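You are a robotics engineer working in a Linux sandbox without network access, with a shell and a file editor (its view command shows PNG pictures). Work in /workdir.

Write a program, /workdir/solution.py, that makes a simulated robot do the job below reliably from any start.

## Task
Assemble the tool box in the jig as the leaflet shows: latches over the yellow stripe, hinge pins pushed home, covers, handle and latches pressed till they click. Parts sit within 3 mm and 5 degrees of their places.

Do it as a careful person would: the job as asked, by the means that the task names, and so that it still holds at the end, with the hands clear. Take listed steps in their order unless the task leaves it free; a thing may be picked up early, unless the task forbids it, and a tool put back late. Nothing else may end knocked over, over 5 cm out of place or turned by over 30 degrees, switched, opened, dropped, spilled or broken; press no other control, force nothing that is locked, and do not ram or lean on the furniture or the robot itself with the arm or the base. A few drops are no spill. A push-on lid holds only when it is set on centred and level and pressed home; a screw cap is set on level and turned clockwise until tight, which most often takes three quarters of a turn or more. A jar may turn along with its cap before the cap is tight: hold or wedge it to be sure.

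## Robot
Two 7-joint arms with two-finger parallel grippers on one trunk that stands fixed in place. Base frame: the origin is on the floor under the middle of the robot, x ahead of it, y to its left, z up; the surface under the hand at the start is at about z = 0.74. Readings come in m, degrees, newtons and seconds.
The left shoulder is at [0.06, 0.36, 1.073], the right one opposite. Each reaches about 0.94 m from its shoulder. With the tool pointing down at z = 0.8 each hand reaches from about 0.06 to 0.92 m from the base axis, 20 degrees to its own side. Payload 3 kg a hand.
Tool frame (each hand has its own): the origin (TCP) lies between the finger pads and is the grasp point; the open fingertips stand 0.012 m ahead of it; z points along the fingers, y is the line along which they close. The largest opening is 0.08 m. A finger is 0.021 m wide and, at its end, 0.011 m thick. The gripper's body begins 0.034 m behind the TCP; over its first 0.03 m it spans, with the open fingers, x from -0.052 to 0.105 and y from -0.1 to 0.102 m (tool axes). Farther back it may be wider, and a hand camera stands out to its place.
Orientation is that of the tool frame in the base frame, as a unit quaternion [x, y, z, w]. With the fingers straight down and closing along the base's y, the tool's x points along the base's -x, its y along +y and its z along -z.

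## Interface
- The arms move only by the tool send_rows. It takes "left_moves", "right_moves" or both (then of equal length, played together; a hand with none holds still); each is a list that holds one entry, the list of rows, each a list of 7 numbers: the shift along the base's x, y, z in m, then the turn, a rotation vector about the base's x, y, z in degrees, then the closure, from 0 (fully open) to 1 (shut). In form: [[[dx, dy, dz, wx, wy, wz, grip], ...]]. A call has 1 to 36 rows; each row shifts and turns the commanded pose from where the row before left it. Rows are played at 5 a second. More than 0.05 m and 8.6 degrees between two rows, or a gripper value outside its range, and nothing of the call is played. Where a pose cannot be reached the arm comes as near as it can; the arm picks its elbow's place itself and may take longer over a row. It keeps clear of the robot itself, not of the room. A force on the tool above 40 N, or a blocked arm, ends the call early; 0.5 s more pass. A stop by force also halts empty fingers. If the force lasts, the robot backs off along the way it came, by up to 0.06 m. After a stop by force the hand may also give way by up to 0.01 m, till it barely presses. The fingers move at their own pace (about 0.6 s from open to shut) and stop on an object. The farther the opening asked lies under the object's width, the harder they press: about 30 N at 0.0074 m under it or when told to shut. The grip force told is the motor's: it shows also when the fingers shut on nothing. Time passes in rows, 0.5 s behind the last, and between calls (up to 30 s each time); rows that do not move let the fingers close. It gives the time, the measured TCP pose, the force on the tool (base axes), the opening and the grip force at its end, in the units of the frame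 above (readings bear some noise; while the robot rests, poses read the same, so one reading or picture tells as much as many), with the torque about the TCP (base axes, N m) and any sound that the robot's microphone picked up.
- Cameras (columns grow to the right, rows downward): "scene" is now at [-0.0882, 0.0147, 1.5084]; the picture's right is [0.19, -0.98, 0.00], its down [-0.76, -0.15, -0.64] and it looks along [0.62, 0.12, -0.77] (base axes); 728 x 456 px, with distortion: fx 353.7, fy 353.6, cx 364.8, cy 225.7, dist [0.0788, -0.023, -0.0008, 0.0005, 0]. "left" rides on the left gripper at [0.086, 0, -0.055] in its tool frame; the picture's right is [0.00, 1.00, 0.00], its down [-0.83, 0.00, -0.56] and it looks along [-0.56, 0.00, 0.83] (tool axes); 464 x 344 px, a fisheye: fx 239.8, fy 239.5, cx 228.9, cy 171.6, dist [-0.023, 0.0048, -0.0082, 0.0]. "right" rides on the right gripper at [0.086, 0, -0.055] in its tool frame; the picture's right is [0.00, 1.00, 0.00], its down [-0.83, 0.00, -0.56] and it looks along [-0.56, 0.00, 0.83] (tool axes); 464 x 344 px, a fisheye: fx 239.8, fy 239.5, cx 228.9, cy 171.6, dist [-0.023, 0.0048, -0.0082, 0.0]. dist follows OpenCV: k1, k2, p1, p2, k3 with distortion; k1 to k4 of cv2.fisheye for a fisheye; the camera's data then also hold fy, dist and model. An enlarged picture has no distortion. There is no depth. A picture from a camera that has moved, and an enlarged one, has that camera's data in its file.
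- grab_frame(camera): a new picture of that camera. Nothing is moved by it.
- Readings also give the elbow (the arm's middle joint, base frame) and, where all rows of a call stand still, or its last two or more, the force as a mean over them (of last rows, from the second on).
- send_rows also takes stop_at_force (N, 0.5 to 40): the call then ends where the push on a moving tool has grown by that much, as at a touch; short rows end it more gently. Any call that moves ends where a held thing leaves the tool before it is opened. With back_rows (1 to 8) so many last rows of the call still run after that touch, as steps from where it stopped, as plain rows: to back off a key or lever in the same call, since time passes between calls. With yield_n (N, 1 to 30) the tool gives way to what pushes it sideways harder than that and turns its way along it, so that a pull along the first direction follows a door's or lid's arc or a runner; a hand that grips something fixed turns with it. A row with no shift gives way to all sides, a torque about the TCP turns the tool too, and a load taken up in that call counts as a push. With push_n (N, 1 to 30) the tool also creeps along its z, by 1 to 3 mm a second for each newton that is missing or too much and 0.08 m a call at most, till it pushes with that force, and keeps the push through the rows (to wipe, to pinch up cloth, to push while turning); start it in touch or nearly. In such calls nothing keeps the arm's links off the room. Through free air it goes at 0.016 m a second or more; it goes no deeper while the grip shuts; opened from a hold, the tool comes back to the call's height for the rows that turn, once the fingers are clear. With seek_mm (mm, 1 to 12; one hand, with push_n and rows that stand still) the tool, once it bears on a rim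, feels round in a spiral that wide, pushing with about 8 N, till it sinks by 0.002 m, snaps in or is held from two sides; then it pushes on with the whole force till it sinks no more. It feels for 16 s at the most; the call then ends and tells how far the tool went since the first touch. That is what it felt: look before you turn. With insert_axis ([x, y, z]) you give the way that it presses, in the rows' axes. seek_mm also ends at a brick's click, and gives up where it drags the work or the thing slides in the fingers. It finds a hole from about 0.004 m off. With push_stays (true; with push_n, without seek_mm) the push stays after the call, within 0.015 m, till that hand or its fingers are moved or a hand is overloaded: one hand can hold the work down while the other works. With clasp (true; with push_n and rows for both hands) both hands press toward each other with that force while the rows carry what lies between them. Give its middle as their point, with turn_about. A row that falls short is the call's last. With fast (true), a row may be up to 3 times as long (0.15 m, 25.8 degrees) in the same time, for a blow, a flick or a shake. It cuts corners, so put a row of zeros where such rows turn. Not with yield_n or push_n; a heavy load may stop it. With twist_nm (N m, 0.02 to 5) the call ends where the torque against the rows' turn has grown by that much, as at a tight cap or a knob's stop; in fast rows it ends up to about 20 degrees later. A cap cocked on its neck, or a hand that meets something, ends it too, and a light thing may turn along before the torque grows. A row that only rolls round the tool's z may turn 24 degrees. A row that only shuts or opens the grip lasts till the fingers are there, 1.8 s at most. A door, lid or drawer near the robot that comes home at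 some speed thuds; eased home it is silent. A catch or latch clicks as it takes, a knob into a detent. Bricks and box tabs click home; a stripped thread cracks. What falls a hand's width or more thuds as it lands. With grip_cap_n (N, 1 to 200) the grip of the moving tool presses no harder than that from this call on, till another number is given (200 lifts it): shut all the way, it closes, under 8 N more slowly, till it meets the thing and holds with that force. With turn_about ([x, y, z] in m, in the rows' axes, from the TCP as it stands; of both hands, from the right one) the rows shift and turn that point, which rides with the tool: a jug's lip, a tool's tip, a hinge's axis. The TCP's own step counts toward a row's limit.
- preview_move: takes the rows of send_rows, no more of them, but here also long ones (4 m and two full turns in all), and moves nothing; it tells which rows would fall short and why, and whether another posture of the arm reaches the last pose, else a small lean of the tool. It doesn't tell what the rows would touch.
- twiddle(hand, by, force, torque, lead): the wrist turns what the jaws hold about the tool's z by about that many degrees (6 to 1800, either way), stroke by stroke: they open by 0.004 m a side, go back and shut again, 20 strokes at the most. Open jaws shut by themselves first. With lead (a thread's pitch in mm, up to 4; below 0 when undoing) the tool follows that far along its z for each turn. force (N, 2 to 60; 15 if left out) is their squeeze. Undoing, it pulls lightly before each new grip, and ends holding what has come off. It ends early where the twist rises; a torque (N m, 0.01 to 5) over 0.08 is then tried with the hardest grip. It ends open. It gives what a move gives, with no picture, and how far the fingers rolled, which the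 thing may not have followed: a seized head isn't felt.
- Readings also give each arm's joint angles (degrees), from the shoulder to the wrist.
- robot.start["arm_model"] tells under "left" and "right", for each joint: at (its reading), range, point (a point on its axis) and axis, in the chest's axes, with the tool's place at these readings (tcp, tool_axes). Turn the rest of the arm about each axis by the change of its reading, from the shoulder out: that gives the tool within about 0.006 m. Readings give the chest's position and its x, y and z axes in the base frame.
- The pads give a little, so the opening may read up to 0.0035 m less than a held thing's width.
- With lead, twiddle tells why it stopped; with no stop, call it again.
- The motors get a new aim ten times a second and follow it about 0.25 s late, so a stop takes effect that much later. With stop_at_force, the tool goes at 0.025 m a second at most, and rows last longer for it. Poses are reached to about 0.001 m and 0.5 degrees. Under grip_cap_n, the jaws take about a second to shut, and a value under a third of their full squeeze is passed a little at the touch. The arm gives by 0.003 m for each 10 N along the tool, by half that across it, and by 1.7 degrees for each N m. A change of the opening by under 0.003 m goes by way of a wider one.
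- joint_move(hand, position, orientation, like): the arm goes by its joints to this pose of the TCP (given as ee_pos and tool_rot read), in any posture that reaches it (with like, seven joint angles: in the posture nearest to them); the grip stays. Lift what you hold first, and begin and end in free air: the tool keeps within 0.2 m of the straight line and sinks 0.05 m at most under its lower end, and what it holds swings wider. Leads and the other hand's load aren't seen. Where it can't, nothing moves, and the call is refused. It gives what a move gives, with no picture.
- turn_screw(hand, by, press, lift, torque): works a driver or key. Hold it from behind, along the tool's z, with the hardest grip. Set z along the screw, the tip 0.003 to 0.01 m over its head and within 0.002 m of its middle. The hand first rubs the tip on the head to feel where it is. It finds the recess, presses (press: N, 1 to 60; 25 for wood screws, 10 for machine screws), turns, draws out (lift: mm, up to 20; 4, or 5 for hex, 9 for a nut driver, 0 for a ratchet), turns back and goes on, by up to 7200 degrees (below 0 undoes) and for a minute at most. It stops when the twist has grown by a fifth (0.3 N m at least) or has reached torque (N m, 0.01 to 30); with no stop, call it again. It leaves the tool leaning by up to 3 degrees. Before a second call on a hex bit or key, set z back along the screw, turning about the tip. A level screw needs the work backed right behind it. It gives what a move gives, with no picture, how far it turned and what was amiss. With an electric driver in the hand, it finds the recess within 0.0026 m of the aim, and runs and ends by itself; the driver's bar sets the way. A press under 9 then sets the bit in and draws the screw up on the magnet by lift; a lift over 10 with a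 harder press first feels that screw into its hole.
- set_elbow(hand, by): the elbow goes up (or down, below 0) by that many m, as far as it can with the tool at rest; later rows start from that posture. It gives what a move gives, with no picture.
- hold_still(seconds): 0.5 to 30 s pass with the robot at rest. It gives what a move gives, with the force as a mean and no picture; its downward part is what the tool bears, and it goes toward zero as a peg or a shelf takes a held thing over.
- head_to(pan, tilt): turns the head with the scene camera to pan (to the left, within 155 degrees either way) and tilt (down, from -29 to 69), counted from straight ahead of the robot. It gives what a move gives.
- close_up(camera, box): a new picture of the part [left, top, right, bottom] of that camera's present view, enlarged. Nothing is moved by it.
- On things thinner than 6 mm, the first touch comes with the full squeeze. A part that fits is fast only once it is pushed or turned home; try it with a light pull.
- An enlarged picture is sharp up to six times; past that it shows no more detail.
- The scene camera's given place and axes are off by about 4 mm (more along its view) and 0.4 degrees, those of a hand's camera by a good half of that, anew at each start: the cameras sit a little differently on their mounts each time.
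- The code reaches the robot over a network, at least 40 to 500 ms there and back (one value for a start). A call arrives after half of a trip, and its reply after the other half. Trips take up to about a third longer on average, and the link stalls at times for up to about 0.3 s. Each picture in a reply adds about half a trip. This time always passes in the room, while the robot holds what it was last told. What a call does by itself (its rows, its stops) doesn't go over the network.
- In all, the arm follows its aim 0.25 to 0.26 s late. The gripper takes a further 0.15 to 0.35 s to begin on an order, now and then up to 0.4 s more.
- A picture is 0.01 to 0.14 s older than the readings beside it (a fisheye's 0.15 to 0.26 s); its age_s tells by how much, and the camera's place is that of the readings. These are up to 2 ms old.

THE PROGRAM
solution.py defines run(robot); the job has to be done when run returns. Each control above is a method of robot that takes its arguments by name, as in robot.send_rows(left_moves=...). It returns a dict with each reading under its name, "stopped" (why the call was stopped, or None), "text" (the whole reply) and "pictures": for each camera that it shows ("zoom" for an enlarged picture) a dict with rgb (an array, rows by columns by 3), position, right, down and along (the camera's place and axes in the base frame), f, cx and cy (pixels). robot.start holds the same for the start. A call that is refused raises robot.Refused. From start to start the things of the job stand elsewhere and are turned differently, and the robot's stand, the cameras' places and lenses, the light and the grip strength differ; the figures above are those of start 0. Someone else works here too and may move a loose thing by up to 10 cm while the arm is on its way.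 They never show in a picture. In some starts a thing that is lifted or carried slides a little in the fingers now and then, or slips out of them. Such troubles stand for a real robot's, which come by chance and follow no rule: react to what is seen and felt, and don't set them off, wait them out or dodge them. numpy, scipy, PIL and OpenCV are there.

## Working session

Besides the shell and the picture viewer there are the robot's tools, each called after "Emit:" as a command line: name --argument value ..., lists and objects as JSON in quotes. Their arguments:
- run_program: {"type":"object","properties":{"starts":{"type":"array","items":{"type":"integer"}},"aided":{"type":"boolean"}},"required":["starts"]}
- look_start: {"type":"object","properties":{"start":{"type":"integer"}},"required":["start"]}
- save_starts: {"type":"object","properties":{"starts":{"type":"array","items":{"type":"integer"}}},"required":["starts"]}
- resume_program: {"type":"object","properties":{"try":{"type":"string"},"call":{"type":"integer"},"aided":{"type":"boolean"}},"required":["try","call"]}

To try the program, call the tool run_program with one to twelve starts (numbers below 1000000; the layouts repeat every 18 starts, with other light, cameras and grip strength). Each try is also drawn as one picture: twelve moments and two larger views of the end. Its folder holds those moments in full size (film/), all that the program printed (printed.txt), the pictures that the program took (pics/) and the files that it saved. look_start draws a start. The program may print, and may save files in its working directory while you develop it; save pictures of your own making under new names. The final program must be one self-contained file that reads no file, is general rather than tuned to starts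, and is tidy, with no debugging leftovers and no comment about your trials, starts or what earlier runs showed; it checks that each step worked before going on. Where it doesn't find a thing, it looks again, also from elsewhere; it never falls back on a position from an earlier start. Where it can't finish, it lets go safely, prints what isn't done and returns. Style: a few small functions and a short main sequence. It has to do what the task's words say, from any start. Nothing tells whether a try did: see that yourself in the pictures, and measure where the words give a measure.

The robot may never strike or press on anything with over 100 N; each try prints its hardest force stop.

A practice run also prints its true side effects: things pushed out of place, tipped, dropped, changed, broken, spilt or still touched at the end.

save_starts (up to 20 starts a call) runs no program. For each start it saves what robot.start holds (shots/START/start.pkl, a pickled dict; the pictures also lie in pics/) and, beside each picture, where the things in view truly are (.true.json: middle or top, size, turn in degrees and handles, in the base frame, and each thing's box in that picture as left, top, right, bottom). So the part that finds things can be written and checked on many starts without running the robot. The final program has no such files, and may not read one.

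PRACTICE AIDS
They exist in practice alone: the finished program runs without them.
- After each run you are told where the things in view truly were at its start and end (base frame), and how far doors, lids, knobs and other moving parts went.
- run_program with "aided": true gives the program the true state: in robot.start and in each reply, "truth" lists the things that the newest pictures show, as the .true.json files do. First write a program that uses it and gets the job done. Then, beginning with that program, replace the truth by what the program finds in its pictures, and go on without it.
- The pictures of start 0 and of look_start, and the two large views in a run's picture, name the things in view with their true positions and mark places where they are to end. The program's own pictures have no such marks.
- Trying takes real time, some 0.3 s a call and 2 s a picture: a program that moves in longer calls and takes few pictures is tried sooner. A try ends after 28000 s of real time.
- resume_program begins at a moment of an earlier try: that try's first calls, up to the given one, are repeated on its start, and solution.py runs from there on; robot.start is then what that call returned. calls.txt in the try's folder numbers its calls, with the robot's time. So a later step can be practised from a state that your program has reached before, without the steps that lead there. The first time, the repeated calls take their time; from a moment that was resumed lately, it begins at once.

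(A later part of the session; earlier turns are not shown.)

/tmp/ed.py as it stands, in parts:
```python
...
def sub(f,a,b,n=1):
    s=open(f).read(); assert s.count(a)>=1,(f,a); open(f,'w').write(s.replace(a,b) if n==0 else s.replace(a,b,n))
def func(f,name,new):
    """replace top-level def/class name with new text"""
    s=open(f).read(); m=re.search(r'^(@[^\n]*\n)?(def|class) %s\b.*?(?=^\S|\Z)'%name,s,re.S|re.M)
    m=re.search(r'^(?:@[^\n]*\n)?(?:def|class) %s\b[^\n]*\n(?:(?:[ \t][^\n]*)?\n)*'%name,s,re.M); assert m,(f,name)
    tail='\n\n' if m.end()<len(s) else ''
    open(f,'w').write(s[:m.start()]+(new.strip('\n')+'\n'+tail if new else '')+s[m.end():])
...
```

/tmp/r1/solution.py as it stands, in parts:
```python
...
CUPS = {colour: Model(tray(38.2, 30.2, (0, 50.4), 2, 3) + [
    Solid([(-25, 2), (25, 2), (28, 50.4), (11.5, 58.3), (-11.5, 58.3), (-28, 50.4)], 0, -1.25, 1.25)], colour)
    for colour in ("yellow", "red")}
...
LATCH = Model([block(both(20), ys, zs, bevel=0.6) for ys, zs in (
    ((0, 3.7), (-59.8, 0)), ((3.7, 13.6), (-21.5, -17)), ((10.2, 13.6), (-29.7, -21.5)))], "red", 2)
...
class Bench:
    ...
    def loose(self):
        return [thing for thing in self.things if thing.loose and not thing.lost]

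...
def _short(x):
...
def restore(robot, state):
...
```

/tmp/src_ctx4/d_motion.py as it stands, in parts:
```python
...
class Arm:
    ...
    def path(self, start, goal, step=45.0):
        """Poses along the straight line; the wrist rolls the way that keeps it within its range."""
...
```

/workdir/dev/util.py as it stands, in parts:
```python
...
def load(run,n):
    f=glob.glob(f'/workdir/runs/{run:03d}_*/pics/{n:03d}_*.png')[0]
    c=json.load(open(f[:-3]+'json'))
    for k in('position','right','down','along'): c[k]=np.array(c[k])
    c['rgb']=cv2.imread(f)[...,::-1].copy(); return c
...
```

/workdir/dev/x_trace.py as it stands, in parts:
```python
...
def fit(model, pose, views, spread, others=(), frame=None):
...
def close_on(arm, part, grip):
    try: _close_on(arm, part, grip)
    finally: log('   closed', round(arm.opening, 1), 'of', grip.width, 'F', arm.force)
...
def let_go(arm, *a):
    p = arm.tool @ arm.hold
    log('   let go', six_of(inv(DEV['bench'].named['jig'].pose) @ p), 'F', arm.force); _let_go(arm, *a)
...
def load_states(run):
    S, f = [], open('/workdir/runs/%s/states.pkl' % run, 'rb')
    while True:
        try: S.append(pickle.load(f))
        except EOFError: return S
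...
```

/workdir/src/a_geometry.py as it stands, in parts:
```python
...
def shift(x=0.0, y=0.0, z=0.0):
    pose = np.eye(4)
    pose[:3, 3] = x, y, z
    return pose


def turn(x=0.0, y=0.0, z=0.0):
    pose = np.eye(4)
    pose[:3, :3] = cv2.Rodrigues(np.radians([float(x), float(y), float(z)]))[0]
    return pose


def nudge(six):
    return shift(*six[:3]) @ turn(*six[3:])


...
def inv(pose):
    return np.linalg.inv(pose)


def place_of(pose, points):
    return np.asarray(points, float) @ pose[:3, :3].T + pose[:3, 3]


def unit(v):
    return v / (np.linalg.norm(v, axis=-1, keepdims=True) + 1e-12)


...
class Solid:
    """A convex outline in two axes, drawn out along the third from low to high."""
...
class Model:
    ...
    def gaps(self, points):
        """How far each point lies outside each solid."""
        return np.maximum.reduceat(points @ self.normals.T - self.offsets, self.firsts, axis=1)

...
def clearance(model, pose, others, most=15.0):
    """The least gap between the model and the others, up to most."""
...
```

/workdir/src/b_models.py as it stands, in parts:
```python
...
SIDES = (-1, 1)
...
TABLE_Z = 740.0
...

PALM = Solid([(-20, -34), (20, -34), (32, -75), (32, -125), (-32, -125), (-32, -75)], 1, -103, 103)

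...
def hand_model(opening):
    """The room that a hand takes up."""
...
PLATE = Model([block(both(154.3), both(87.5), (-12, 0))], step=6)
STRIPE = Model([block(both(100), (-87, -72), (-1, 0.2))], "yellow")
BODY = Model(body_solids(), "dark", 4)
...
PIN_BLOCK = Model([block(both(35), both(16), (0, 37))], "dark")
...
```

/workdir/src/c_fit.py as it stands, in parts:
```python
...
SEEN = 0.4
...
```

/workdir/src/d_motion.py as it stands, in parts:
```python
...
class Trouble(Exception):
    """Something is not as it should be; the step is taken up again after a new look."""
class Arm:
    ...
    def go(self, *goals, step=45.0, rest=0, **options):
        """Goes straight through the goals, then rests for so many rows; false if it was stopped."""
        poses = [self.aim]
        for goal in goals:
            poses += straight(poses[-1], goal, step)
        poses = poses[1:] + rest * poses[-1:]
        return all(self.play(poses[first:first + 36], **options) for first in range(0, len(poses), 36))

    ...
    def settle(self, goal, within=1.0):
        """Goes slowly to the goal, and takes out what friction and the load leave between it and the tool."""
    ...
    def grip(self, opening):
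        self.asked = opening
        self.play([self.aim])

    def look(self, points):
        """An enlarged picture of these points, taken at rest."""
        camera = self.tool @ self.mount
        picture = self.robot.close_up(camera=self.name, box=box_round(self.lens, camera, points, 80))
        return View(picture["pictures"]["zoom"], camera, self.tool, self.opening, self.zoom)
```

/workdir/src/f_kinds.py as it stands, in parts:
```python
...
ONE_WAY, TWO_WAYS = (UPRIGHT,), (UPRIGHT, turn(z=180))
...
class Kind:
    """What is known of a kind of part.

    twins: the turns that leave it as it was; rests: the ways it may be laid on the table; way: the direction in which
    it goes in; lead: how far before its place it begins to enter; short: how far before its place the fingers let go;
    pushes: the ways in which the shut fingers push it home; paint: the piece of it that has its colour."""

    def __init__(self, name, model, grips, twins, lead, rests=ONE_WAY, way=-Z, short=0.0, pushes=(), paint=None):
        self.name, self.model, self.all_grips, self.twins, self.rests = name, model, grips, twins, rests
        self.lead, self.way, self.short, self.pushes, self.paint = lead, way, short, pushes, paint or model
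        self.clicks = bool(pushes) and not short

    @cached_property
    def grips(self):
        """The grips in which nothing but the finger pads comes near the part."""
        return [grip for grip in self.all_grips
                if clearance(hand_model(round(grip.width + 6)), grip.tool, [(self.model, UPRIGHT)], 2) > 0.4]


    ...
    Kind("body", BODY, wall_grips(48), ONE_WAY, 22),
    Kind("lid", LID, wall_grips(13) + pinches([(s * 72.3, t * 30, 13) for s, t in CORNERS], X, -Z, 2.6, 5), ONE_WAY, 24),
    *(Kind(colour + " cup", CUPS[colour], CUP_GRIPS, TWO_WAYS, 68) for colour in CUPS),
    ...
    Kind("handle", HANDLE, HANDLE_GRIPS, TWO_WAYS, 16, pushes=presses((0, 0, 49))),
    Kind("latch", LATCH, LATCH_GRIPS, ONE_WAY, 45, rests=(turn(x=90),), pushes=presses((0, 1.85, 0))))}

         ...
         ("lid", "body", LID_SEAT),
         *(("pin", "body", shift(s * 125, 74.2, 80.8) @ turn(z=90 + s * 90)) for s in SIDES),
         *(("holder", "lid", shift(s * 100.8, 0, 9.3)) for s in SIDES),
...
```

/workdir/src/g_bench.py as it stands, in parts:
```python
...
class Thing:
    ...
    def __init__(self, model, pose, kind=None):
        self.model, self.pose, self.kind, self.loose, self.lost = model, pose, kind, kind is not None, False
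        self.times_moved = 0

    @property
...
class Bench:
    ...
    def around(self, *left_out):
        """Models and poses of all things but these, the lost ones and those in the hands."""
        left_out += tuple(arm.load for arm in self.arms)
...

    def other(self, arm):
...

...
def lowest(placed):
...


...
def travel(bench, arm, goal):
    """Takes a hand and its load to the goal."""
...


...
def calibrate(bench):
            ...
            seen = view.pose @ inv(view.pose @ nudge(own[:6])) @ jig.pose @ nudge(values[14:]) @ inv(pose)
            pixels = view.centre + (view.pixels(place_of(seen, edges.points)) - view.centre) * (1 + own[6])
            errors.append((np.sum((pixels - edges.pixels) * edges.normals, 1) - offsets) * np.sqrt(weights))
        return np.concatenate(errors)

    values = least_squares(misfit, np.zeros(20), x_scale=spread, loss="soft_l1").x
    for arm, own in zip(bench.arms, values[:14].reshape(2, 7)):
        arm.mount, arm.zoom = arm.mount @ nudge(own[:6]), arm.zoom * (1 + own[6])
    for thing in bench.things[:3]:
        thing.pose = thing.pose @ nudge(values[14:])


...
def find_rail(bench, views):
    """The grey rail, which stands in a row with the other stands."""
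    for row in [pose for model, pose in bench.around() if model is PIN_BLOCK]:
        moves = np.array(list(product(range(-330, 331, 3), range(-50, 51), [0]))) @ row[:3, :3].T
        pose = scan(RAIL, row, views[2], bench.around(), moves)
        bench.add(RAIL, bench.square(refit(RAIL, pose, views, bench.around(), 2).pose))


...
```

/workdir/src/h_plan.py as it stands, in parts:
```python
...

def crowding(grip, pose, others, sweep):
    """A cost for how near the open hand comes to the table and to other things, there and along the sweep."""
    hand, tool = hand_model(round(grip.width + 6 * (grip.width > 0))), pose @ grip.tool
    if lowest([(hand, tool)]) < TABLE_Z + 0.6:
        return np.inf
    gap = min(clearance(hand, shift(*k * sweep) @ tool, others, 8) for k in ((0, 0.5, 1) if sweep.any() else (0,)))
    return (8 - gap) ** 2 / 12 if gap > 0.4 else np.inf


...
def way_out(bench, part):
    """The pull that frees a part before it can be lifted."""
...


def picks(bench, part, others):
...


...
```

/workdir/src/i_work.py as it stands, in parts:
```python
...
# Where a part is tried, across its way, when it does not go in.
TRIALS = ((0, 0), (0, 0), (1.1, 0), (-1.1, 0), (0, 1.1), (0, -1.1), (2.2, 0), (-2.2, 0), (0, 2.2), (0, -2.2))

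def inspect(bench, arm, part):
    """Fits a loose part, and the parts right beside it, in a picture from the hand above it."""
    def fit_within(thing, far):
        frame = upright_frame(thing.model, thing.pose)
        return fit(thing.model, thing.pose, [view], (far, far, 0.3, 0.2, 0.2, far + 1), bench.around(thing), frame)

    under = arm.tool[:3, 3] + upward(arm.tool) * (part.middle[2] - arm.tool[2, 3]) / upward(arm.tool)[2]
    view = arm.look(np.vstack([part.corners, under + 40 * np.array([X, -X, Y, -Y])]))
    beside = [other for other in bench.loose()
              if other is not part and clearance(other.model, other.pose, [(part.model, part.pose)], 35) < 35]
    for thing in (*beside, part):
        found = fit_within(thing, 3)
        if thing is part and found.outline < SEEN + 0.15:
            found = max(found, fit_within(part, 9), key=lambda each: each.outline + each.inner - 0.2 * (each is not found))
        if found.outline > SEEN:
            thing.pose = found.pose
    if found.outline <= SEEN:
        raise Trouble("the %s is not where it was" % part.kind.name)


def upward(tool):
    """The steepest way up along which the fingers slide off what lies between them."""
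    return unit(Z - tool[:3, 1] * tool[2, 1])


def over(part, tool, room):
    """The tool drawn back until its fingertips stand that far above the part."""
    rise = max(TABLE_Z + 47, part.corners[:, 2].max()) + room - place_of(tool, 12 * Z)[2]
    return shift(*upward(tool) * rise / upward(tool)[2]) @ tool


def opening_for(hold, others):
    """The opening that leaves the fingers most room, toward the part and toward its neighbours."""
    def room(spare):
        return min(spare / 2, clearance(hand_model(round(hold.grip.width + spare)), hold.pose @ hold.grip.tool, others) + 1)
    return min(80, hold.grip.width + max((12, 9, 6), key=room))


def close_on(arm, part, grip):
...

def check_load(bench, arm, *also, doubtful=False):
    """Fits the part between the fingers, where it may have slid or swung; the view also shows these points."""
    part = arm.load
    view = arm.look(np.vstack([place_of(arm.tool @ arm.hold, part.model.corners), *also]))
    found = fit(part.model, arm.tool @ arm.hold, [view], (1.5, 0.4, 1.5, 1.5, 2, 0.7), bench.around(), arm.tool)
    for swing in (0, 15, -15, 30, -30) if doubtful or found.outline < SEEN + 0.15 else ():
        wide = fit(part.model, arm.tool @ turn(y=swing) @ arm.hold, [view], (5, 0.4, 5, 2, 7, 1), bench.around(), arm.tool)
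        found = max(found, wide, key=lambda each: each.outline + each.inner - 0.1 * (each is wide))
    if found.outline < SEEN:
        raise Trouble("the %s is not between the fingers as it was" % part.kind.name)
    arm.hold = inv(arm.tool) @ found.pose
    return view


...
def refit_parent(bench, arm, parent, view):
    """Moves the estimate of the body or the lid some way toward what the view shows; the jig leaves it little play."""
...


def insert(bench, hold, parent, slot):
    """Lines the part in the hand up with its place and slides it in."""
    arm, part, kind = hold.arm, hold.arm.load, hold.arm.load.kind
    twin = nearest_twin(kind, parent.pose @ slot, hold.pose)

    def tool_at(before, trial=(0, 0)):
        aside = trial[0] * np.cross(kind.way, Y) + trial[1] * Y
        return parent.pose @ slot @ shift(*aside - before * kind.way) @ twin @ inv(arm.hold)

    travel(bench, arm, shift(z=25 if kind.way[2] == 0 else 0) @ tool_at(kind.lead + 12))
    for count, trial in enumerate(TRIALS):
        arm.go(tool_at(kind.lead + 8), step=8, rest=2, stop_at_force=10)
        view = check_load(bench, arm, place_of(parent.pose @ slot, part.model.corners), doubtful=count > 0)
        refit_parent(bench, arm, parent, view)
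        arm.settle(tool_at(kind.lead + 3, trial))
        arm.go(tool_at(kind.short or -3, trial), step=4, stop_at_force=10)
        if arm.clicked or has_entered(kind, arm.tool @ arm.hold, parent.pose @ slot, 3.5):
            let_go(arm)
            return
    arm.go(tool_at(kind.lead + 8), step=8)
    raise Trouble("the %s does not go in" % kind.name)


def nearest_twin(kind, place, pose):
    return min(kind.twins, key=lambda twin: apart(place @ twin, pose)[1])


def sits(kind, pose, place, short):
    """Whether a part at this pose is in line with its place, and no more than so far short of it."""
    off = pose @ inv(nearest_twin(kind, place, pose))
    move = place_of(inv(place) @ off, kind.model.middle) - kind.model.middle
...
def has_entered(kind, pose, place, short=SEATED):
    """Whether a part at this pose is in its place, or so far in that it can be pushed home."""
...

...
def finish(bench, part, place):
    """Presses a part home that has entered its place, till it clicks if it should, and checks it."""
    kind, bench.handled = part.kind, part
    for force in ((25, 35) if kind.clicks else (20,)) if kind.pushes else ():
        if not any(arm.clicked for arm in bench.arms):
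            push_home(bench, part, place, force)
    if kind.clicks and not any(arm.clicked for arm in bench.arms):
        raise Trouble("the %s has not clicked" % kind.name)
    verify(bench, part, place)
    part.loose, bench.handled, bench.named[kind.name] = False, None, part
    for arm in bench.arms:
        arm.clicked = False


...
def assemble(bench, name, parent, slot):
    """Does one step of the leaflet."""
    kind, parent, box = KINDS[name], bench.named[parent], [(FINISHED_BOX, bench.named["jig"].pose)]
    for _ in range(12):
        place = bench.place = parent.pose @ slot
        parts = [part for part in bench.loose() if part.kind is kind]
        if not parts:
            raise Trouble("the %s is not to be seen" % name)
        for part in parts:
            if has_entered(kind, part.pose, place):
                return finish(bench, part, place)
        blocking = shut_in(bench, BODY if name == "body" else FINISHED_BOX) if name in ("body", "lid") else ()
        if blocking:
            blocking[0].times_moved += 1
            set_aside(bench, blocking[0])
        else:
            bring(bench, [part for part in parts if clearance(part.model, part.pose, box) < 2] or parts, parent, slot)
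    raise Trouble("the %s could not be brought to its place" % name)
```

```bash
cd /workdir; cat dev/x_trace.py dev/ed.py dev/build.py dev/lg.sh dev/x_free.py; ls runs | tail -40
```

```text
# ---- development tracing (not part of the final program)
import time, pickle, traceback, os
np.set_printoptions(precision=1, suppress=True, linewidth=220)
DEV = {'calls': 0, 't': 0.0, 'pic': 0, 'bench': None, 't0': time.time(), 'robot': None}
NAMES = {id(v): k for k, v in list(globals().items()) if isinstance(v, Model)}
NAMES.update({id(v): k for k, v in CUPS.items()})
def log(*a):
    with open('log.txt', 'a') as f: print('%3d %6.1f' % (DEV['calls'], DEV['t']), *a, file=f)
def spin_and_lean(tool):
    axis = np.cross((0, 0, -1), tool[:3, 2])
    lean = unit(axis)[:2] * np.degrees(np.arctan2(np.linalg.norm(axis), -tool[2, 2]))
    return yaw_of(turn(*-lean) @ tool @ DOWN), lean
def _short(x):
    if isinstance(x, Thing): return '%s@%s' % (NAMES[id(x.model)], x.middle.round())
    if isinstance(x, (Arm, Kind)): return x.name
    if isinstance(x, Hold):
        t = x.pose @ x.grip.tool; s, l = spin_and_lean(t)
        return 'Hold(%s c%.1f w%.0f at %s spin %d lean %s post %s)' % (x.arm.name, x.cost, x.grip.width, t[:3, 3].round(), s, l.round(), np.int32(x.arm.posture(t)[0]))
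    if isinstance(x, Route): return 'Route(%s meet %s)' % (_short(x.put), None if x.meeting is None else six_of(x.meeting).round())
    if isinstance(x, np.ndarray) and x.shape == (4, 4): return str(six_of(x).round())
    if isinstance(x, (Bench, list)) or callable(x): return ''
    return str(x)
class Spy:
    def __init__(s, robot): s.r, s.start, s.Refused = robot, robot.start, robot.Refused
    def __getattr__(s, name):
        def call(**k):
            try: r = getattr(s.r, name)(**k)
            except s.Refused as e:
                log('   REFUSED', name, str(e)[:200], np.int32(k.get('like', []))); raise
            DEV['calls'] += 1; DEV['t'] = r.get('t', DEV['t'])
            DEV['reply'] = r
            if name in ('send_rows', 'joint_move'):
                h = k.get('hand') or ('left' if 'left_moves' in k else 'right')
                with open('all.txt', 'a') as f: print(DEV['calls'], DEV['t'], h[0], len(k.get(h + '_moves', [[]])[0]), k.get('stop_at_force', ''), np.array(r[h + '_ee_pos']) * 1000, r[h + '_force'], round(r[h + '_width'] * 1000, 1), np.int32(r[h + '_joint angles']), 'STOP' * bool(r['stopped']), file=f)
                if name == 'joint_move' and np.abs(np.array(k['like']) - r[h + '_joint angles']).max() > 8: log('   unlike', h, np.int32(k['like']), np.int32(r[h + '_joint angles']))
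                odd = [l for l in r['text'].split('\n') if not l.startswith(('t:', 'left_', 'right_', 'chest', 'head', 'stops so far', 'stopped', 'left joints', 'right joints'))]
                if r['stopped'] or odd or DEV.get('all'):
                    log('   !', h, (r['stopped'] or '').replace('the force on the tool changed by as much as was asked', 'TOUCH').split(';')[0][:120], odd, 'at', np.array(r[h + '_ee_pos']) * 1000, 'F', r[h + '_force'], 'w', round(r[h + '_width'] * 1000, 1))
            return r
        return call
def _wrap(name):
    inner = globals()[name]
    def f(*a, **k):
        log(name, *[_short(x) for x in a]); return inner(*a, **k)
    globals()[name] = f
for _n in DEV.get('wrap', 'drag pick set_down hand_over insert push_home set_aside in_the_way search study'.split()): _wrap(_n)
_fit = fit
def fit(model, pose, views, spread, others=(), frame=None):
    r = _fit(model, pose, views, spread, others, frame)
    if views[0].tool is not None and not DEV.get('quiet'):
        fr = pose @ shift(*model.middle) if frame is None else frame
        log('   fit', NAMES[id(model)], 'pic', getattr(views[0], 'n', '?'), 'd', six_of(inv(fr) @ r.pose @ inv(pose) @ fr), 'q %.2f %.2f' % r[1:], 'mid', place_of(r.pose, model.middle), 'yaw %.1f' % yaw_of(r.pose))
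        if hasattr(views[0], 'n'):
            with open('fits.pkl', 'ab') as f:
                pickle.dump((views[0].n, NAMES[id(model)], pose, spread, [(NAMES.get(id(m), 'hand'), p) for m, p in others], frame, r.pose, views[0].pose, views[0].tool, views[0].opening, views[0].f), f)
    return r
_look = Arm.look
def look(self, points):
    v = _look(self, points); v.n = DEV['pic'] = DEV['calls']
    return v
Arm.look = look
_settle = Arm.settle
def settle(self, goal, within=1.0):
    e0, n = six_of(inv(self.tool) @ goal), DEV['calls']; _settle(self, goal, within)
    with open('settle.txt', 'a') as f: print(n, self.name, DEV['calls'] - n, e0, six_of(inv(self.tool) @ goal).round(2).tolist(), file=f)
Arm.settle = settle
_close_on = close_on
def close_on(arm, part, grip):
    try: _close_on(arm, part, grip)
    finally: log('   closed', round(arm.opening, 1), 'of', grip.width, 'F', arm.force)
_let_go = let_go
def let_go(arm, *a):
    p = arm.tool @ arm.hold
    log('   let go', six_of(inv(DEV['bench'].named['jig'].pose) @ p), 'F', arm.force); _let_go(arm, *a)
_verify = verify
def verify(bench, part, place):
    _verify(bench, part, place); log('   off', (six_of(inv(place @ nearest_twin(part.kind, place, part.pose)) @ part.pose) / 0.3)[[0, 1, 5]])
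_calibrate = calibrate
def calibrate(bench):
    old = [a.mount for a in bench.arms]; _calibrate(bench)
    log('calibrated', [(six_of(inv(m) @ a.mount).round(2).tolist(), round(a.zoom, 4)) for m, a in zip(old, bench.arms)], six_of(bench.named['jig'].pose).round(2).tolist())
_examine = examine
def examine(kind, views, known, point, expected):
    with open('examine.pkl', 'ab') as f:
        pickle.dump((kind.name, [(v.n, v.pose, v.tool, v.opening, v.f) for v in views], [(NAMES[id(m)], p) for m, p in known], point, expected), f)
    DEV['quiet'], t = True, time.time(); r = _examine(kind, views, known, point, expected); DEV['quiet'] = False
    log('   examined', kind.name, [v.n for v in views], point, None if r is None else (place_of(r, kind.model.middle), r[2, :3].round(2).tolist(), round(yaw_of(r))), 'real %d' % (time.time() - t))
    return r
def _init(s, text):
    Exception.__init__(s, text); log('TROUBLE', text); print(DEV['calls'], text)
Trouble.__init__ = _init
def dump(bench, tag):
    state = dict(things=[(NAMES[id(t.model)], t.pose, t.kind and t.kind.name, t.loose) for t in bench.things], lost=[t.lost for t in bench.things],
                 named={k: bench.things.index(t) for k, t in bench.named.items()}, fix=bench.head_fix, extent=bench.extent,
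                 arms=[(a.mount, a.zoom, a.asked, a.aim) for a in bench.arms], calls=DEV['calls'], start={**bench.robot.start, 'text': '', 'pictures': {k: {**v, 'rgb': np.shape(v['rgb'])} for k, v in bench.robot.start['pictures'].items()}}, tools=[a.tool for a in bench.arms])
    with open('states.pkl', 'ab') as f: pickle.dump((tag, state), f)
_assemble = assemble
def assemble(bench, name, parent, slot):
    log('=== assemble', name, slot[:3, 3], 'real %d' % (time.time() - DEV['t0'])); dump(bench, name)
    _assemble(bench, name, parent, slot)
_prepare = prepare
def prepare(bench):
    DEV['bench'] = bench; _prepare(bench); dump(bench, 'prepared')
def restore(robot, state):
    start = dict(state['start']); start['pictures'] = {k: {**v, 'rgb': np.zeros(v['rgb'], 'u1')} for k, v in start['pictures'].items()}
    now = {k: v for k, v in robot.start.items() if k != 'pictures'}
    robot.start = start; b = Bench(robot)
    for nm, p, k, loose in state['things']: b.add(CUPS[nm] if nm in CUPS else globals()[nm], p, KINDS.get(k)).loose = loose
    b.named = {k: b.things[i] for k, i in state['named'].items()}; b.head_fix, b.extent = state['fix'], state['extent']
    for a, (m, z, asked, aim) in zip(b.arms, state['arms']):
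        a.mount, a.zoom, a.asked, a.aim = m, z, asked, aim
        if 'left_ee_pos' in now: a.reply = now
    for t, l in zip(b.things, state.get('lost', [])): t.lost = l
    DEV['calls'] = state['calls']; DEV['bench'] = b
    return b
_run = run
def run(robot):
    try: _run(Spy(robot))
    except Exception as e:
        log(traceback.format_exc()[-900:]); print('EXC', DEV['calls'], repr(e))
    log('END real %d' % (time.time() - DEV['t0']))
def load_states(run):
    S, f = [], open('/workdir/runs/%s/states.pkl' % run, 'rb')
    while True:
        try: S.append(pickle.load(f))
        except EOFError: return S
def state_at(run, call):
    return [s for t, s in load_states(run) if s['calls'] <= call][-1]
import re
def sub(f,a,b,n=1):
    s=open(f).read(); assert s.count(a)>=1,(f,a); open(f,'w').write(s.replace(a,b) if n==0 else s.replace(a,b,n))
def func(f,name,new):
    """replace top-level def/class name with new text"""
    s=open(f).read(); m=re.search(r'^(@[^\n]*\n)?(def|class) %s\b.*?(?=^\S|\Z)'%name,s,re.S|re.M)
    m=re.search(r'^(?:@[^\n]*\n)?(?:def|class) %s\b[^\n]*\n(?:(?:[ \t][^\n]*)?\n)*'%name,s,re.M); assert m,(f,name)
    tail='\n\n' if m.end()<len(s) else ''
    open(f,'w').write(s[:m.start()]+(new.strip('\n')+'\n'+tail if new else '')+s[m.end():])
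A,B,C,D,E_,F,G,H,I,J=['/workdir/src/'+x for x in 'a_geometry.py b_models.py c_fit.py d_motion.py e_find.py f_kinds.py g_bench.py h_plan.py i_work.py j_main.py'.split()]
"""build.py [extra files]: concatenates src/*.py (+ extras) into solution.py"""
import glob,sys
fs=sorted(glob.glob('/workdir/src/*.py'))+sys.argv[1:]
open('/workdir/solution.py','w').write(''.join(open(f).read() for f in fs))
#!/bin/bash
# lg.sh run [from-call] : condensed log
awk -v a=${2:-0} -v b=${3:-99999} '$1+0>=a && $1+0<=b' /workdir/runs/$1*/log.txt | grep -v "^ *File\|^    [a-z~^ ]\|Traceback\|^$" | sed -e 's/stopped in row/row/; s/ ([a-z]* hand)//; s/the force on the tool changed by as much as was asked.*com[a-z ]*/TOUCH/; s/  */ /g; s/\[ /[/g; s/ \]/]/g; s/\. / /g; s/\.\]/]/g' | cut -c1-${W:-200}
def load_states(run):
    S, f = [], open('/workdir/runs/%s/states.pkl' % run, 'rb')
    while True:
        try: S.append(pickle.load(f))
        except EOFError: return S
def run(robot):
    robot = Spy(robot)
    b = restore(robot, load_states('023_start14')[0][1])
    arm = b.arms[1]; arm.asked = 0; arm.aim = arm.tool
    part = min([p for p in b.loose() if p.model is LATCH], key=lambda p: p.middle[1])
    way = unit(part.pose[:3, 2] * (1, 1, 0)); log('way', way, arm.tool[:3, 3])
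    start = arm.tool
    def rep(tag, ok): log(tag, ok, six_of(shift(*-start[:3, 3]) @ arm.tool @ inv(start) @ shift(*start[:3, 3])).round(2).tolist(), arm.force, arm.reply['right_torque'], arm.opening)
    for k in range(70):
        ok = arm.go(shift(*(28 * way + arm.force) / 5) @ arm.aim, step=2, rest=12)
        rep('pull', ok)
        if k % 10 == 9: arm.look(part.corners)
        if (arm.tool - start)[:3, 3] @ way > 35: break
    rep('lift', arm.go(shift(z=20) @ arm.aim, step=3, rest=2))
    arm.look(part.corners)
013_start13
013_start5
014_start0
015_start0
016_start3
016_start4
016_start5
016_start7
017_start3
017_start5
018_start0
018_start3
018_start4
018_start7
019_start0
019_start3
019_start6
019_start9
020_start9
021_start9
022_start9
023_start1
023_start10
023_start11
023_start12
023_start14
023_start15
023_start16
023_start17
023_start2
023_start21
023_start27
023_start8
024_start14
025_start14
026_start14
027_start10
028_start10
a1
a2
```

```bash
cd /workdir; cat dev/ins.py; python dev/ins.py 023 | cut -c1-220 | head -60
```

```text
import re,sys,glob,collections
out=collections.defaultdict(list)
for d in sorted(sum((glob.glob('/workdir/runs/%s*'%a) for a in sys.argv[1:]),[])):
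    step=None; cur=None
    for l in open(d+'/log.txt'):
        w=l.split()
        if len(w)<3: continue
        if '=== assemble' in l: step=' '.join(l.split('assemble')[1].split('[')[0].split()); 
        if w[2]=='insert': cur=[d.split('start')[1]+':'+w[0]+' ']; out[step].append(cur); continue
        if cur is None: continue
        if 'snap' in l: cur.append('S')
        if 'TOUCH' in l: cur.append('t')
        if 'limit' in l: cur.append('L')
        if w[2]=='let': cur.append('|')
        if w[2]=='push_home': cur.append('p')
        if 'TROUBLE' in l: cur.append('!'); cur=None
        elif w[2] in ('off','pick'): cur=None
for k,v in out.items():
    c=collections.defaultdict(list)
    for x in v: c[''.join(x[1:])].append(x[0].strip())
    print(k, '; '.join('%s x%d%s'%(p,len(n),' '+','.join(n) if len(n)<4 else '') for p,n in sorted(c.items(),key=lambda kv:-len(kv[1]))))
body | x8; t| x3 1:118,15:190,15:208; tt| x1 16:113; ! x1 2:183
divider | x20; tttttttttt! x2 1:159,21:279; t| x2 16:143,21:233; ttt| x2 21:373,21:398; tttt| x1 21:250; ttttttttt! x1 21:423
yellow cup | x19; t| x3 1:301,2:326,27:201
red cup | x20; t| x2 11:256,2:346
lid | x7; t| x2 12:239,16:289; tt| x1 17:267; ttttttttt| x1 8:399
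pin |p x18; tt|p! x2 10:519,10:616; |pt x1 2:528; t|p x1 2:557
holder |pt x14; |p x6
cover S| x17; t|pSt x2 17:436,27:442; t|pS x1 21:806
handle S| x6; St| x3 12:441,15:592,16:480; ttttt|pSt x1 17:465
latch S| x12; St| x4; t|pS x1 1:676; t|ptpt! x1 15:632; ttS| x1 21:896; tS| x1 27:593
```

```bash
cd /workdir; cp -r src /tmp/src_023; cat > /tmp/e1.py <<'EOF'
exec(open('/workdir/dev/ed.py').read())
# palm, slanted approach
sub(B,"PALM = Solid([(-20, -34), (20, -34), (32, -75)","PALM = Solid([(-24, -33), (24, -33), (32, -75)")
func(I,'upward','')
func(H,'crowding','''
def upward(tool):
    """The steepest way up along which the fingers slide off what lies between them."""
    return unit(Z - tool[:3, 1] * tool[2, 1])


def crowding(grip, pose, others, sweep):
    """A cost for how near the open hand comes to the table and to other things: on its way, there and along the sweep."""
    hand, tool = hand_model(round(grip.width + 6 * (grip.width > 0))), pose @ grip.tool
    if lowest([(hand, tool)]) < TABLE_Z + 0.6:
        return np.inf
    moves, gap = [0 * Z] + [sweep / 2, sweep] * bool(sweep.any()), 8
    for move in moves + [12 * upward(tool), 24 * upward(tool)] * bool(abs(tool[2, 1]) > 0.05):
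        gap = clearance(hand, shift(*move) @ tool, others, gap)
        if gap < 0.4:
            return np.inf
    return (8 - gap) ** 2 / 12
''')
sub(H,"for model, pose in bench.around() if model is PIN_BLOCK]\n    stuck","for model, pose in bench.around() if model in (PIN_BLOCK, BODY)]\n    stuck")
# jig height, pin slot
sub(G,"""    for thing in bench.things[:3]:
        thing.pose = thing.pose @ nudge(values[14:])""","""    for thing in bench.things[:3]:
        thing.pose = thing.pose @ nudge(values[14:] * (1, 1, 0, 0, 0, 1))""")
sub(F,"shift(s * 125, 74.2, 80.8)","shift(s * 125, 74.6, 80.4)")
# shy
sub(F,'''    pushes: the ways in which the shut fingers push it home; paint: the piece of it that has its colour."""

    def __init__(self, name, model, grips, twins, lead, rests=ONE_WAY, way=-Z, short=0.0, pushes=(), paint=None):
        self.name, self.model, self.all_grips, self.twins, self.rests = name, model, grips, twins, rests
        self.lead, self.way, self.short, self.pushes, self.paint = lead, way, short, pushes, paint or model
        self.clicks = bool(pushes) and not short''','''    shy: how far in front of its place it comes down, to pass the hinge or the bar behind it; pushes: the ways in which
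    the shut fingers push it home; paint: the piece of it that has its colour."""

    def __init__(self, name, model, grips, twins, lead, rests=ONE_WAY, way=-Z, short=0, shy=0, pushes=(), paint=None):
        self.name, self.model, self.all_grips, self.twins, self.rests = name, model, grips, twins, rests
        self.lead, self.way, self.short, self.shy, self.pushes = lead, way, short, shy, pushes
        self.paint, self.clicks = paint or model, bool(pushes) and not short''')
sub(F,"X, -Z, 2.6, 5), ONE_WAY, 24),","X, -Z, 2.6, 5), ONE_WAY, 24, shy=2),")
sub(F,"rests=(turn(x=90),), pushes","rests=(turn(x=90),), shy=1.5, pushes")
sub(G,"        self.times_moved = 0\n","        self.times_moved = self.times_pushed = 0\n")
sub(I,"""TRIALS = ((0, 0), (0, 0), (1.1, 0), (-1.1, 0), (0, 1.1), (0, -1.1), (2.2, 0), (-2.2, 0), (0, 2.2), (0, -2.2))""",
"""TRIALS = [(0, 0)] * 2 + [s * far * turn(z=angle)[:2, 0] for far, step in ((1.4, 60), (2.8, 30))
                         for angle in range(0, 180, step) for s in SIDES]""")
func(I,'pick','''
def work_loose(bench, arm):
    """Draws the part in the hand lengthwise out from the fixture that it is caught on, with a steady, moderate pull."""
    part, start = arm.load, arm.tool
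    points = np.vstack([place_of(inv(part.pose) @ thing.pose, thing.model.points) for thing in bench.things
                        if thing.kind is None and thing.model not in (PLATE, STRIPE)])
    caught, longest = points[np.argmin(part.model.gaps(points).min(1))], np.argmax(part.model.half)
    way = unit(part.pose[:3, longest] * (1, 1, 0)) * np.sign((part.model.middle - caught)[longest])
    for _ in range(50):
        arm.go(shift(*(28 * way + arm.force) / 5) @ arm.aim, step=2, rest=12)
        if (arm.tool - start)[:3, 3] @ way > 20:
            return arm.go(shift(z=10) @ arm.tool, step=4, stop_at_force=12)
    arm.go(arm.tool)
    return False


def pick(bench, part, hold):
    """Takes the part that lies under the hand, and lifts it."""
    arm, tool, pull = hold.arm, hold.pose @ hold.grip.tool, way_out(bench, part)
    arm.asked = opening_for(hold, bench.around(part))
    arm.settle(over(part, tool, 8), 1.5)
    arm.go(tool, step=5, stop_at_force=6)
    if (arm.tool - tool)[:3, 3] @ upward(tool) > 3:
        raise Trouble("the fingers met something beside the %s" % part.kind.name)
    part.pose, part.times_pushed = hold.pose, 0
    close_on(arm, part, hold.grip)
    freed = shift(*pull) @ arm.aim
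    if not arm.go(freed, shift(z=12) @ freed, step=4, stop_at_force=20) and (pull.any() or not work_loose(bench, arm)):
        let_go(arm)
        raise Trouble("the %s did not come up" % part.kind.name)
''')
func(I,'check_load','''
def check_load(bench, arm, *also, again=False):
    """Fits the part between the fingers, where it may have slid or swung; the view also shows these points.

    When it is checked again after a touch, the earlier fit stands unless the view plainly speaks against it."""
    def fit_from(swing, spread):
        return fit(part.model, arm.tool @ turn(y=swing) @ arm.hold, [view], spread, bench.around(), arm.tool)

    part = arm.load
    view = arm.look(np.vstack([place_of(arm.tool @ arm.hold, part.model.corners), *also]))
    found = fit_from(0, (1.5, 0.4, 1.5, 1.5, 2, 0.7))
    for swing in (0, 15, -15, 30, -30) if again or found.outline < SEEN + 0.15 else ():
        found = better(found, fit_from(swing, (5, 0.4, 5, 2, 7, 1)), 0.1)
    if again:
        found = better(fit_from(0, np.zeros(6)), found, 0.15)
    if found.outline < SEEN:
        raise Trouble("the %s is not between the fingers as it was" % part.kind.name)
    arm.hold = inv(arm.tool) @ found.pose
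    return view
''')
sub(I,"found = max(found, fit_within(part, 9), key=lambda each: each.outline + each.inner - 0.2 * (each is not found))","found = better(found, fit_within(part, 9), 0.2)")
s=open(C).read()
s=s.rstrip('\n')+'''


def better(found, other, margin):
    """The other fit if it is better by this margin, else the first."""
    return other if other.outline + other.inner > found.outline + found.inner + margin else found
'''
open(C,'w').write(s)
func(I,'insert','''
def insert(bench, hold, parent, slot):
    """Lines the part in the hand up with its place and slides it in; where it meets an edge, it is tried a little aside."""
    arm, part, kind = hold.arm, hold.arm.load, hold.arm.load.kind
    twin = nearest_twin(kind, parent.pose @ slot, hold.pose)

    def tool_at(before, trial=(0, 0)):
        aside = trial[0] * np.cross(kind.way, Y) + (trial[1] - kind.shy * (before > 12)) * Y
        return parent.pose @ slot @ shift(*aside - before * kind.way) @ twin @ inv(arm.hold)

    travel(bench, arm, shift(z=25 if kind.way[2] == 0 else 0) @ tool_at(kind.lead + 12))
    for count, trial in enumerate(TRIALS):
        arm.go(tool_at(kind.lead + 8), step=8, rest=2, stop_at_force=10)
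        view = check_load(bench, arm, place_of(parent.pose @ slot, part.model.corners), again=count > 0)
        refit_parent(bench, arm, parent, view)
        arm.settle(tool_at(kind.lead + 3, trial))
        if arm.go(tool_at(kind.lead - 3, trial), step=1, stop_at_force=6):
            stages = [before for before in (13, 10, 10, kind.short or -3) if before < kind.lead - 3]
            arm.go(*(tool_at(before, trial) for before in stages), step=2.5, stop_at_force=10)
        entered = has_entered(kind, arm.tool @ arm.hold, parent.pose @ slot, max(3.5, kind.lead / 5))
        if entered and kind.clicks and not arm.clicked:
            arm.go(tool_at(-8, trial), step=2, stop_at_force=22)
        if arm.clicked or entered and (count > 7 or not kind.clicks):
            let_go(arm)
            if arm.clicked or not kind.pushes:
                part.pose = parent.pose @ slot @ twin
            return
    arm.go(tool_at(kind.lead + 8), step=8)
    raise Trouble("the %s does not go in" % kind.name)
''')
sub(I,"""    kind, bench.handled = part.kind, part
    for force""","""    kind, bench.handled = part.kind, part
    part.times_pushed += 1
    for force""")
sub(I,"""            if has_entered(kind, part.pose, place):
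                return finish""","""            if has_entered(kind, part.pose, place) and (part.times_pushed < 2 or not picks(bench, part, bench.around(part))):
                return finish""")
EOF
python /tmp/e1.py && python dev/build.py dev/x_trace.py && python -c "import solution"; cat dev/p.py | head -50; grep -n "arrived\|def look" -A1 src/d_motion.py | head -30
```

```text
"""p.py [-m seed] N... : offline planner over layouts (with -m: one or two parts moved at random)"""
exec(open('/workdir/dev/lib.py').read())
def bench_of(n):
    b=Bench(Fake(n)); f='/workdir/dev/bench%d.pkl'
    if os.path.exists(f%n):
        for nm,p,k in pickle.load(open(f%n,'rb')): b.add(CUPS[nm] if nm in CUPS else globals()[nm],p,KINDS.get(k))
    else:
        T=truth(n); d=[t for t in T if t['name']=='divider']
        j=shift(round(d[0]['centre'][0]*1000+177),round(np.mean([t['centre'][1] for t in d])*1000-165),0)
        for nm,p,k in pickle.load(open(f%0,'rb')):
            if k in(None,'pin','divider'): b.add(globals()[nm],j@shift(-615,-100)@p,KINDS.get(k))
        c=0
        for t in sorted(T,key=lambda t:t['centre'][0]):
            k={'body':'body','lid':'lid','cup':'cup','holder':'holder','cover':'cover','latch':'latch'}.get(t['name'].split()[-1])
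            if not k: continue
            if k=='cup': k=('yellow cup','red cup')[c//2]; c+=1
            K=KINDS[k]; p=turn(z=t['yaw'])@resting(K.model,K.rests)[0]
            b.add(K.model,shift(*np.array(t['centre'][:2])*1000-place_of(p,K.model.middle)[:2])@p,K)
    b.named['jig']=b.things[0]
    for t in b.things:
        if t.model is RAIL: t.pose[:2,3]=b.things[0].pose[:2,3]+(-210,-85)
    for t in b.things:
        if t.model is LATCH and t.pose[2,3]<760:   # lift onto the base or the plate
            st=[(x.model,x.pose) for x in b.things if x.kind is None]; p0=t.pose; best=None
            for lift,ax,ang in sorted(product(np.arange(0,15,0.7),(0,1,2,3),np.arange(-30,31,2)),key=lambda q:q[0]+abs(q[2])*.001):
                m=t.middle; p=shift(*m+lift*Z)@turn(*ang*(p0[:3,:3]@unit(np.array([X,Z,X+Z,X-Z][ax]))))@shift(*-m)@p0
                if place_of(p,LATCH.corners)[:,2].min()>739.8 and clearance(LATCH,p,st,1)>-0.2: t.pose=p; break
    sp=place_of(inv(b.named['jig'].pose),np.vstack([t.corners for t in b.things]))[:,:2]; b.extent=np.array([sp.min(0),np.minimum(sp.max(0),(np.inf,200))])
    return b
def desc(h):
    t=h.pose@h.grip.tool; le=np.degrees(np.arccos(-t[2,2]))
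    return '%s%.0f(%d,%d,%d)'%(h.arm.name[0],h.cost,np.linalg.norm(le),np.linalg.norm(h.arm.posture(t)[1]),h.arm.posture(t)[0][6]+45)
OUT=[]
def take(b,choose):
    r,part=choose()
    if r.cost<np.inf:
        r.pick.arm.load=part
        if r.stopover or r.cost>(14 if part.kind.name in('pin','latch') else 9):
            OUT.append(f'{part.kind.name[:3]}:{desc(r.pick)}'+('~' if r.meeting is not None else '>')+desc(r.put)+('@' if r.stopover else '')+'=%d'%r.cost)
    return r
def _load(b):
    a=[a for a in b.arms if a.load][0]; p,a.load=a.load,None; return p
def set_down(b,h): _load(b).pose=h.pose
def hand_over(b,r): pass
def insert(b,h,parent,slot): _load(b).pose=parent.pose@slot
def drag(b,part,hold,move): OUT.append(f'DRAG {part.kind.name} {desc(hold)} {move[:2].round()}'); part.pose=shift(*.8*move)@part.pose
def finish(b,part,place):
    part.loose=False; b.named[part.kind.name]=part; K=part.kind
    if K.pushes:
        h=cheapest(holds(b,K.pushes,[place@t for t in K.twins],b.around(part)).values())
138:    def arrived(self, reply, poses):
139-        """Takes in the reply to a move through these poses; false if it was stopped or fell short."""
--
159:        return self.arrived(self.robot.send_rows(**{self.name + "_moves": [rows]}, **options), poses)
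160-
--
176:        return self.arrived(reply, [self.aim, goal])
177-
--
191:    def look(self, points):
192-        """An enlarged picture of these points, taken at rest."""
```

```bash
cd /workdir; cat > /tmp/e2.py <<'EOF'
exec(open('/workdir/dev/ed.py').read())
func(I,'work_loose','''
def work_loose(bench, arm):
    """Draws the part in the hand lengthwise off the fixture that it is caught on, with a steady, moderate pull."""
    part, start = arm.load, arm.tool
    points = np.vstack([place_of(inv(part.pose) @ thing.pose, thing.model.points) for thing in bench.things
                        if thing.kind is None and thing.model not in (PLATE, STRIPE)])
    gaps, longest = part.model.gaps(points).min(1), np.argmax(part.model.half)
    way = unit(part.pose[:3, longest] * (1, 1, 0)) * np.sign((part.model.middle - points[np.argmin(gaps)])[longest])
    for _ in range(50 if gaps.min() < 2 and part.model is not BODY else 0):
        arm.go(shift(*(28 * way + arm.force) / 5) @ arm.aim, step=2, rest=12)
        if (arm.tool - start)[:3, 3] @ way > 20:
            return arm.go(shift(z=12) @ arm.tool, step=4, stop_at_force=20)
    arm.go(arm.tool)
    return False
''')
sub(I,"stop_at_force=20) and (pull.any() or not work_loose(bench, arm)):","stop_at_force=20) and not work_loose(bench, arm):")
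sub(I,"""        if arm.go(tool_at(kind.lead - 3, trial), step=1, stop_at_force=6):
            stages = [before for before in (13, 10, 10, kind.short or -3) if before < kind.lead - 3]
            arm.go(*(tool_at(before, trial) for before in stages), step=2.5, stop_at_force=10)""",
"""        if arm.go(tool_at(entry, trial), step=1, stop_at_force=6):
            arm.go(*(tool_at(before, trial) for before in stages), step=2.5, stop_at_force=10)""")
sub(I,"""    twin = nearest_twin(kind, parent.pose @ slot, hold.pose)

    def tool_at""","""    twin, entry = nearest_twin(kind, parent.pose @ slot, hold.pose), max(4, kind.lead - 8)
    stages = [before for before in (13, 10, 10, kind.short or -3) if before < entry]

    def tool_at""")
EOF
python /tmp/e2.py && python dev/build.py dev/x_trace.py && cat > /tmp/t1.py <<'EOF'
import sys; sys.path.insert(0,'/workdir')
from solution import *
import solution as S
st=load_states('023_start14')[0][1]
th=[(S.CUPS[nm] if nm in S.CUPS else getattr(S,nm),p,k) for nm,p,k,l in st['things']]
for m,p,k in th:
    if m is LATCH:
        pts=np.vstack([place_of(inv(p)@q,mm.points) for mm,q,kk in th if kk is None and mm not in (PLATE,STRIPE)])
        g=m.gaps(pts).min(1); lo=np.argmax(m.half)
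        print(place_of(p,m.middle),g.min(),pts[np.argmin(g)],lo,unit(p[:3,lo]*(1,1,0))*np.sign((m.middle-pts[np.argmin(g)])[lo]))
EOF
python /tmp/t1.py; grep -n "way" runs/026_start14/log.txt | head -3; time python dev/p.py 0 3 8 10 14 | cut -c1-400
```

```text
[ 807.7 -165.1  759.7] -1.8493585295391182 [ 15.6   1.9 -43.6] 2 [1.  0.2 0. ]
[823.9 -82.1 755.2] 47.6325087648314 [62.3 14.2 47.6] 2 [-0.7  0.7  0. ]
1:112    0.0 way [1.  0.2 0. ] [ 815.  -166.8  771.8]
0 pin:l9(10,333,101)>l6(0,552,-34)=14 hol:r4(16,465,57)>r9(15,657,70)=13 lat:r7(7,411,76)>r5(15,429,11)@=32 t=21
3 hol:r2(0,603,-4)>r0(0,578,-35)@=14 lat:r0(12,549,92)>r0(11,629,67)@=16 lid:r5(23,674,111)>r5(24,676,-41)=10 han:l0(12,471,6)>l0(11,562,76)@=10 t=24
8 han:r0(0,628,0)>r0(0,549,-35)@=16 lat:r5(0,629,-84)>r5(0,573,76)@=31 red:l2(36,644,39)>l13(36,693,-70)=15 lid:r6(12,677,54)>r4(11,662,-108)=10 hol:r1(24,549,54)>r10(24,689,-85)=10 lat:r5(0,573,76)>r5(0,556,-4)@=28 lat:r5(8,526,-99)>r5(0,556,-4)@=28 t=20
10 red:r5(24,681,107)>r5(24,600,75)=10 red:l0(12,550,36)>l0(11,472,59)@=10 lat:r8(23,612,-69)>r4(0,623,2)@=27 pin:l7(25,525,134)>l9(30,680,-53)=16 pin push:l6(30,677,-53) lat:l4(0,539,-38)>l0(0,572,-55)@=22 t=18
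14 lat:r13(24,684,-2)>r5(32,584,-92)@=37 **FAIL lid: the latch cannot be gripped [  93. -115.   -5.] picks 0 puts 179** hol:r6(11,448,5)>r4(11,644,59)=9 lat:r6(11,498,19)~l3(24,632,0)=14 **FAIL latch: the latch cannot be gripped [  93. -115.   -5.] picks 0 puts 16** t=18
real	1m49.063s
user	1m48.764s
sys	0m0.232s
```

```bash
cd /workdir; cat > /tmp/t2.py <<'EOF'
import sys; sys.path.insert(0,'/workdir')
from solution import *
import solution as S
class R: pass
r=R(); r.start={}
b=restore(r,load_states('023_start14')[0][1])
for p in b.loose():
    if p.model is LATCH:
        P=picks(b,p,b.around(p))
        print(p.middle,len(P))
        for h in sorted(P.values(),key=lambda h:h.cost)[:8]: print('  ',S._short(h))
EOF
cd /tmp && python /tmp/t2.py; cd /workdir; W=170 dev/lg.sh 023_start14 95 116
```

```text
[ 807.7 -165.1  759.7] 12
   Hold(right c6.2 w40 at [ 806. -165.  768.] spin 12 lean [  1. -13.] post [14 58  0 77 -3 31  4])
   Hold(right c7.2 w40 at [ 806. -165.  768.] spin -167 lean [  1. -13.] post [  14   58    0   77   -3   31 -175])
   Hold(right c10.4 w40 at [ 808. -165.  766.] spin 12 lean [-1. -1.] post [14 65  0 60 -1 53  3])
   Hold(right c11.0 w40 at [ 804. -166.  769.] spin 13 lean [  4. -25.] post [14 56  0 87 -9 11  9])
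   Hold(right c11.6 w40 at [ 804. -166.  769.] spin -166 lean [  4. -25.] post [  14   56    0   87   -9   11 -170])
   Hold(right c11.6 w40 at [ 808. -165.  766.] spin -167 lean [-1. -1.] post [  14   65    0   60   -1   53 -176])
   Hold(right c15.2 w13 at [ 814. -163.  770.] spin 102 lean [-1. -1.] post [ 14  66   0  57  -1  55 -86])
   Hold(right c15.5 w13 at [ 815. -167.  773.] spin 102 lean [14.  2.] post [  11   67    0   56   17   56 -100])
[823.9 -82.1 755.2] 1
   Hold(right c12.6 w13 at [827. -91. 769.] spin 41 lean [ 22. -11.] post [ 17  66   0  61  30  37 -46])
100 178.6 study [817.2 -83.6 763.6] 61.609425015970956 208.30471250798547
112 196.8 examined latch [104, 108, 112] [817.2 -83.6 763.6] (array([823.9, -82.1, 755.2]), [-0.15, 0.97, -0.16], 45) real 15
112 196.8 === assemble body [0 0 0] real 404
112 196.8 set_aside LATCH@[808 -165 760]
116 220.1 fit LATCH pic 116 d [0.6 0 0 -0 -0 -1.1] q 0.83 0.50 mid [824.4 -82.1 755.2] yaw 44.1
116 220.1 fit LATCH pic 116 d [0.3 0.1 -0.4 -0 0.1 -0.4] q 0.83 0.69 mid [808 -165 759.3] yaw 102.3
```

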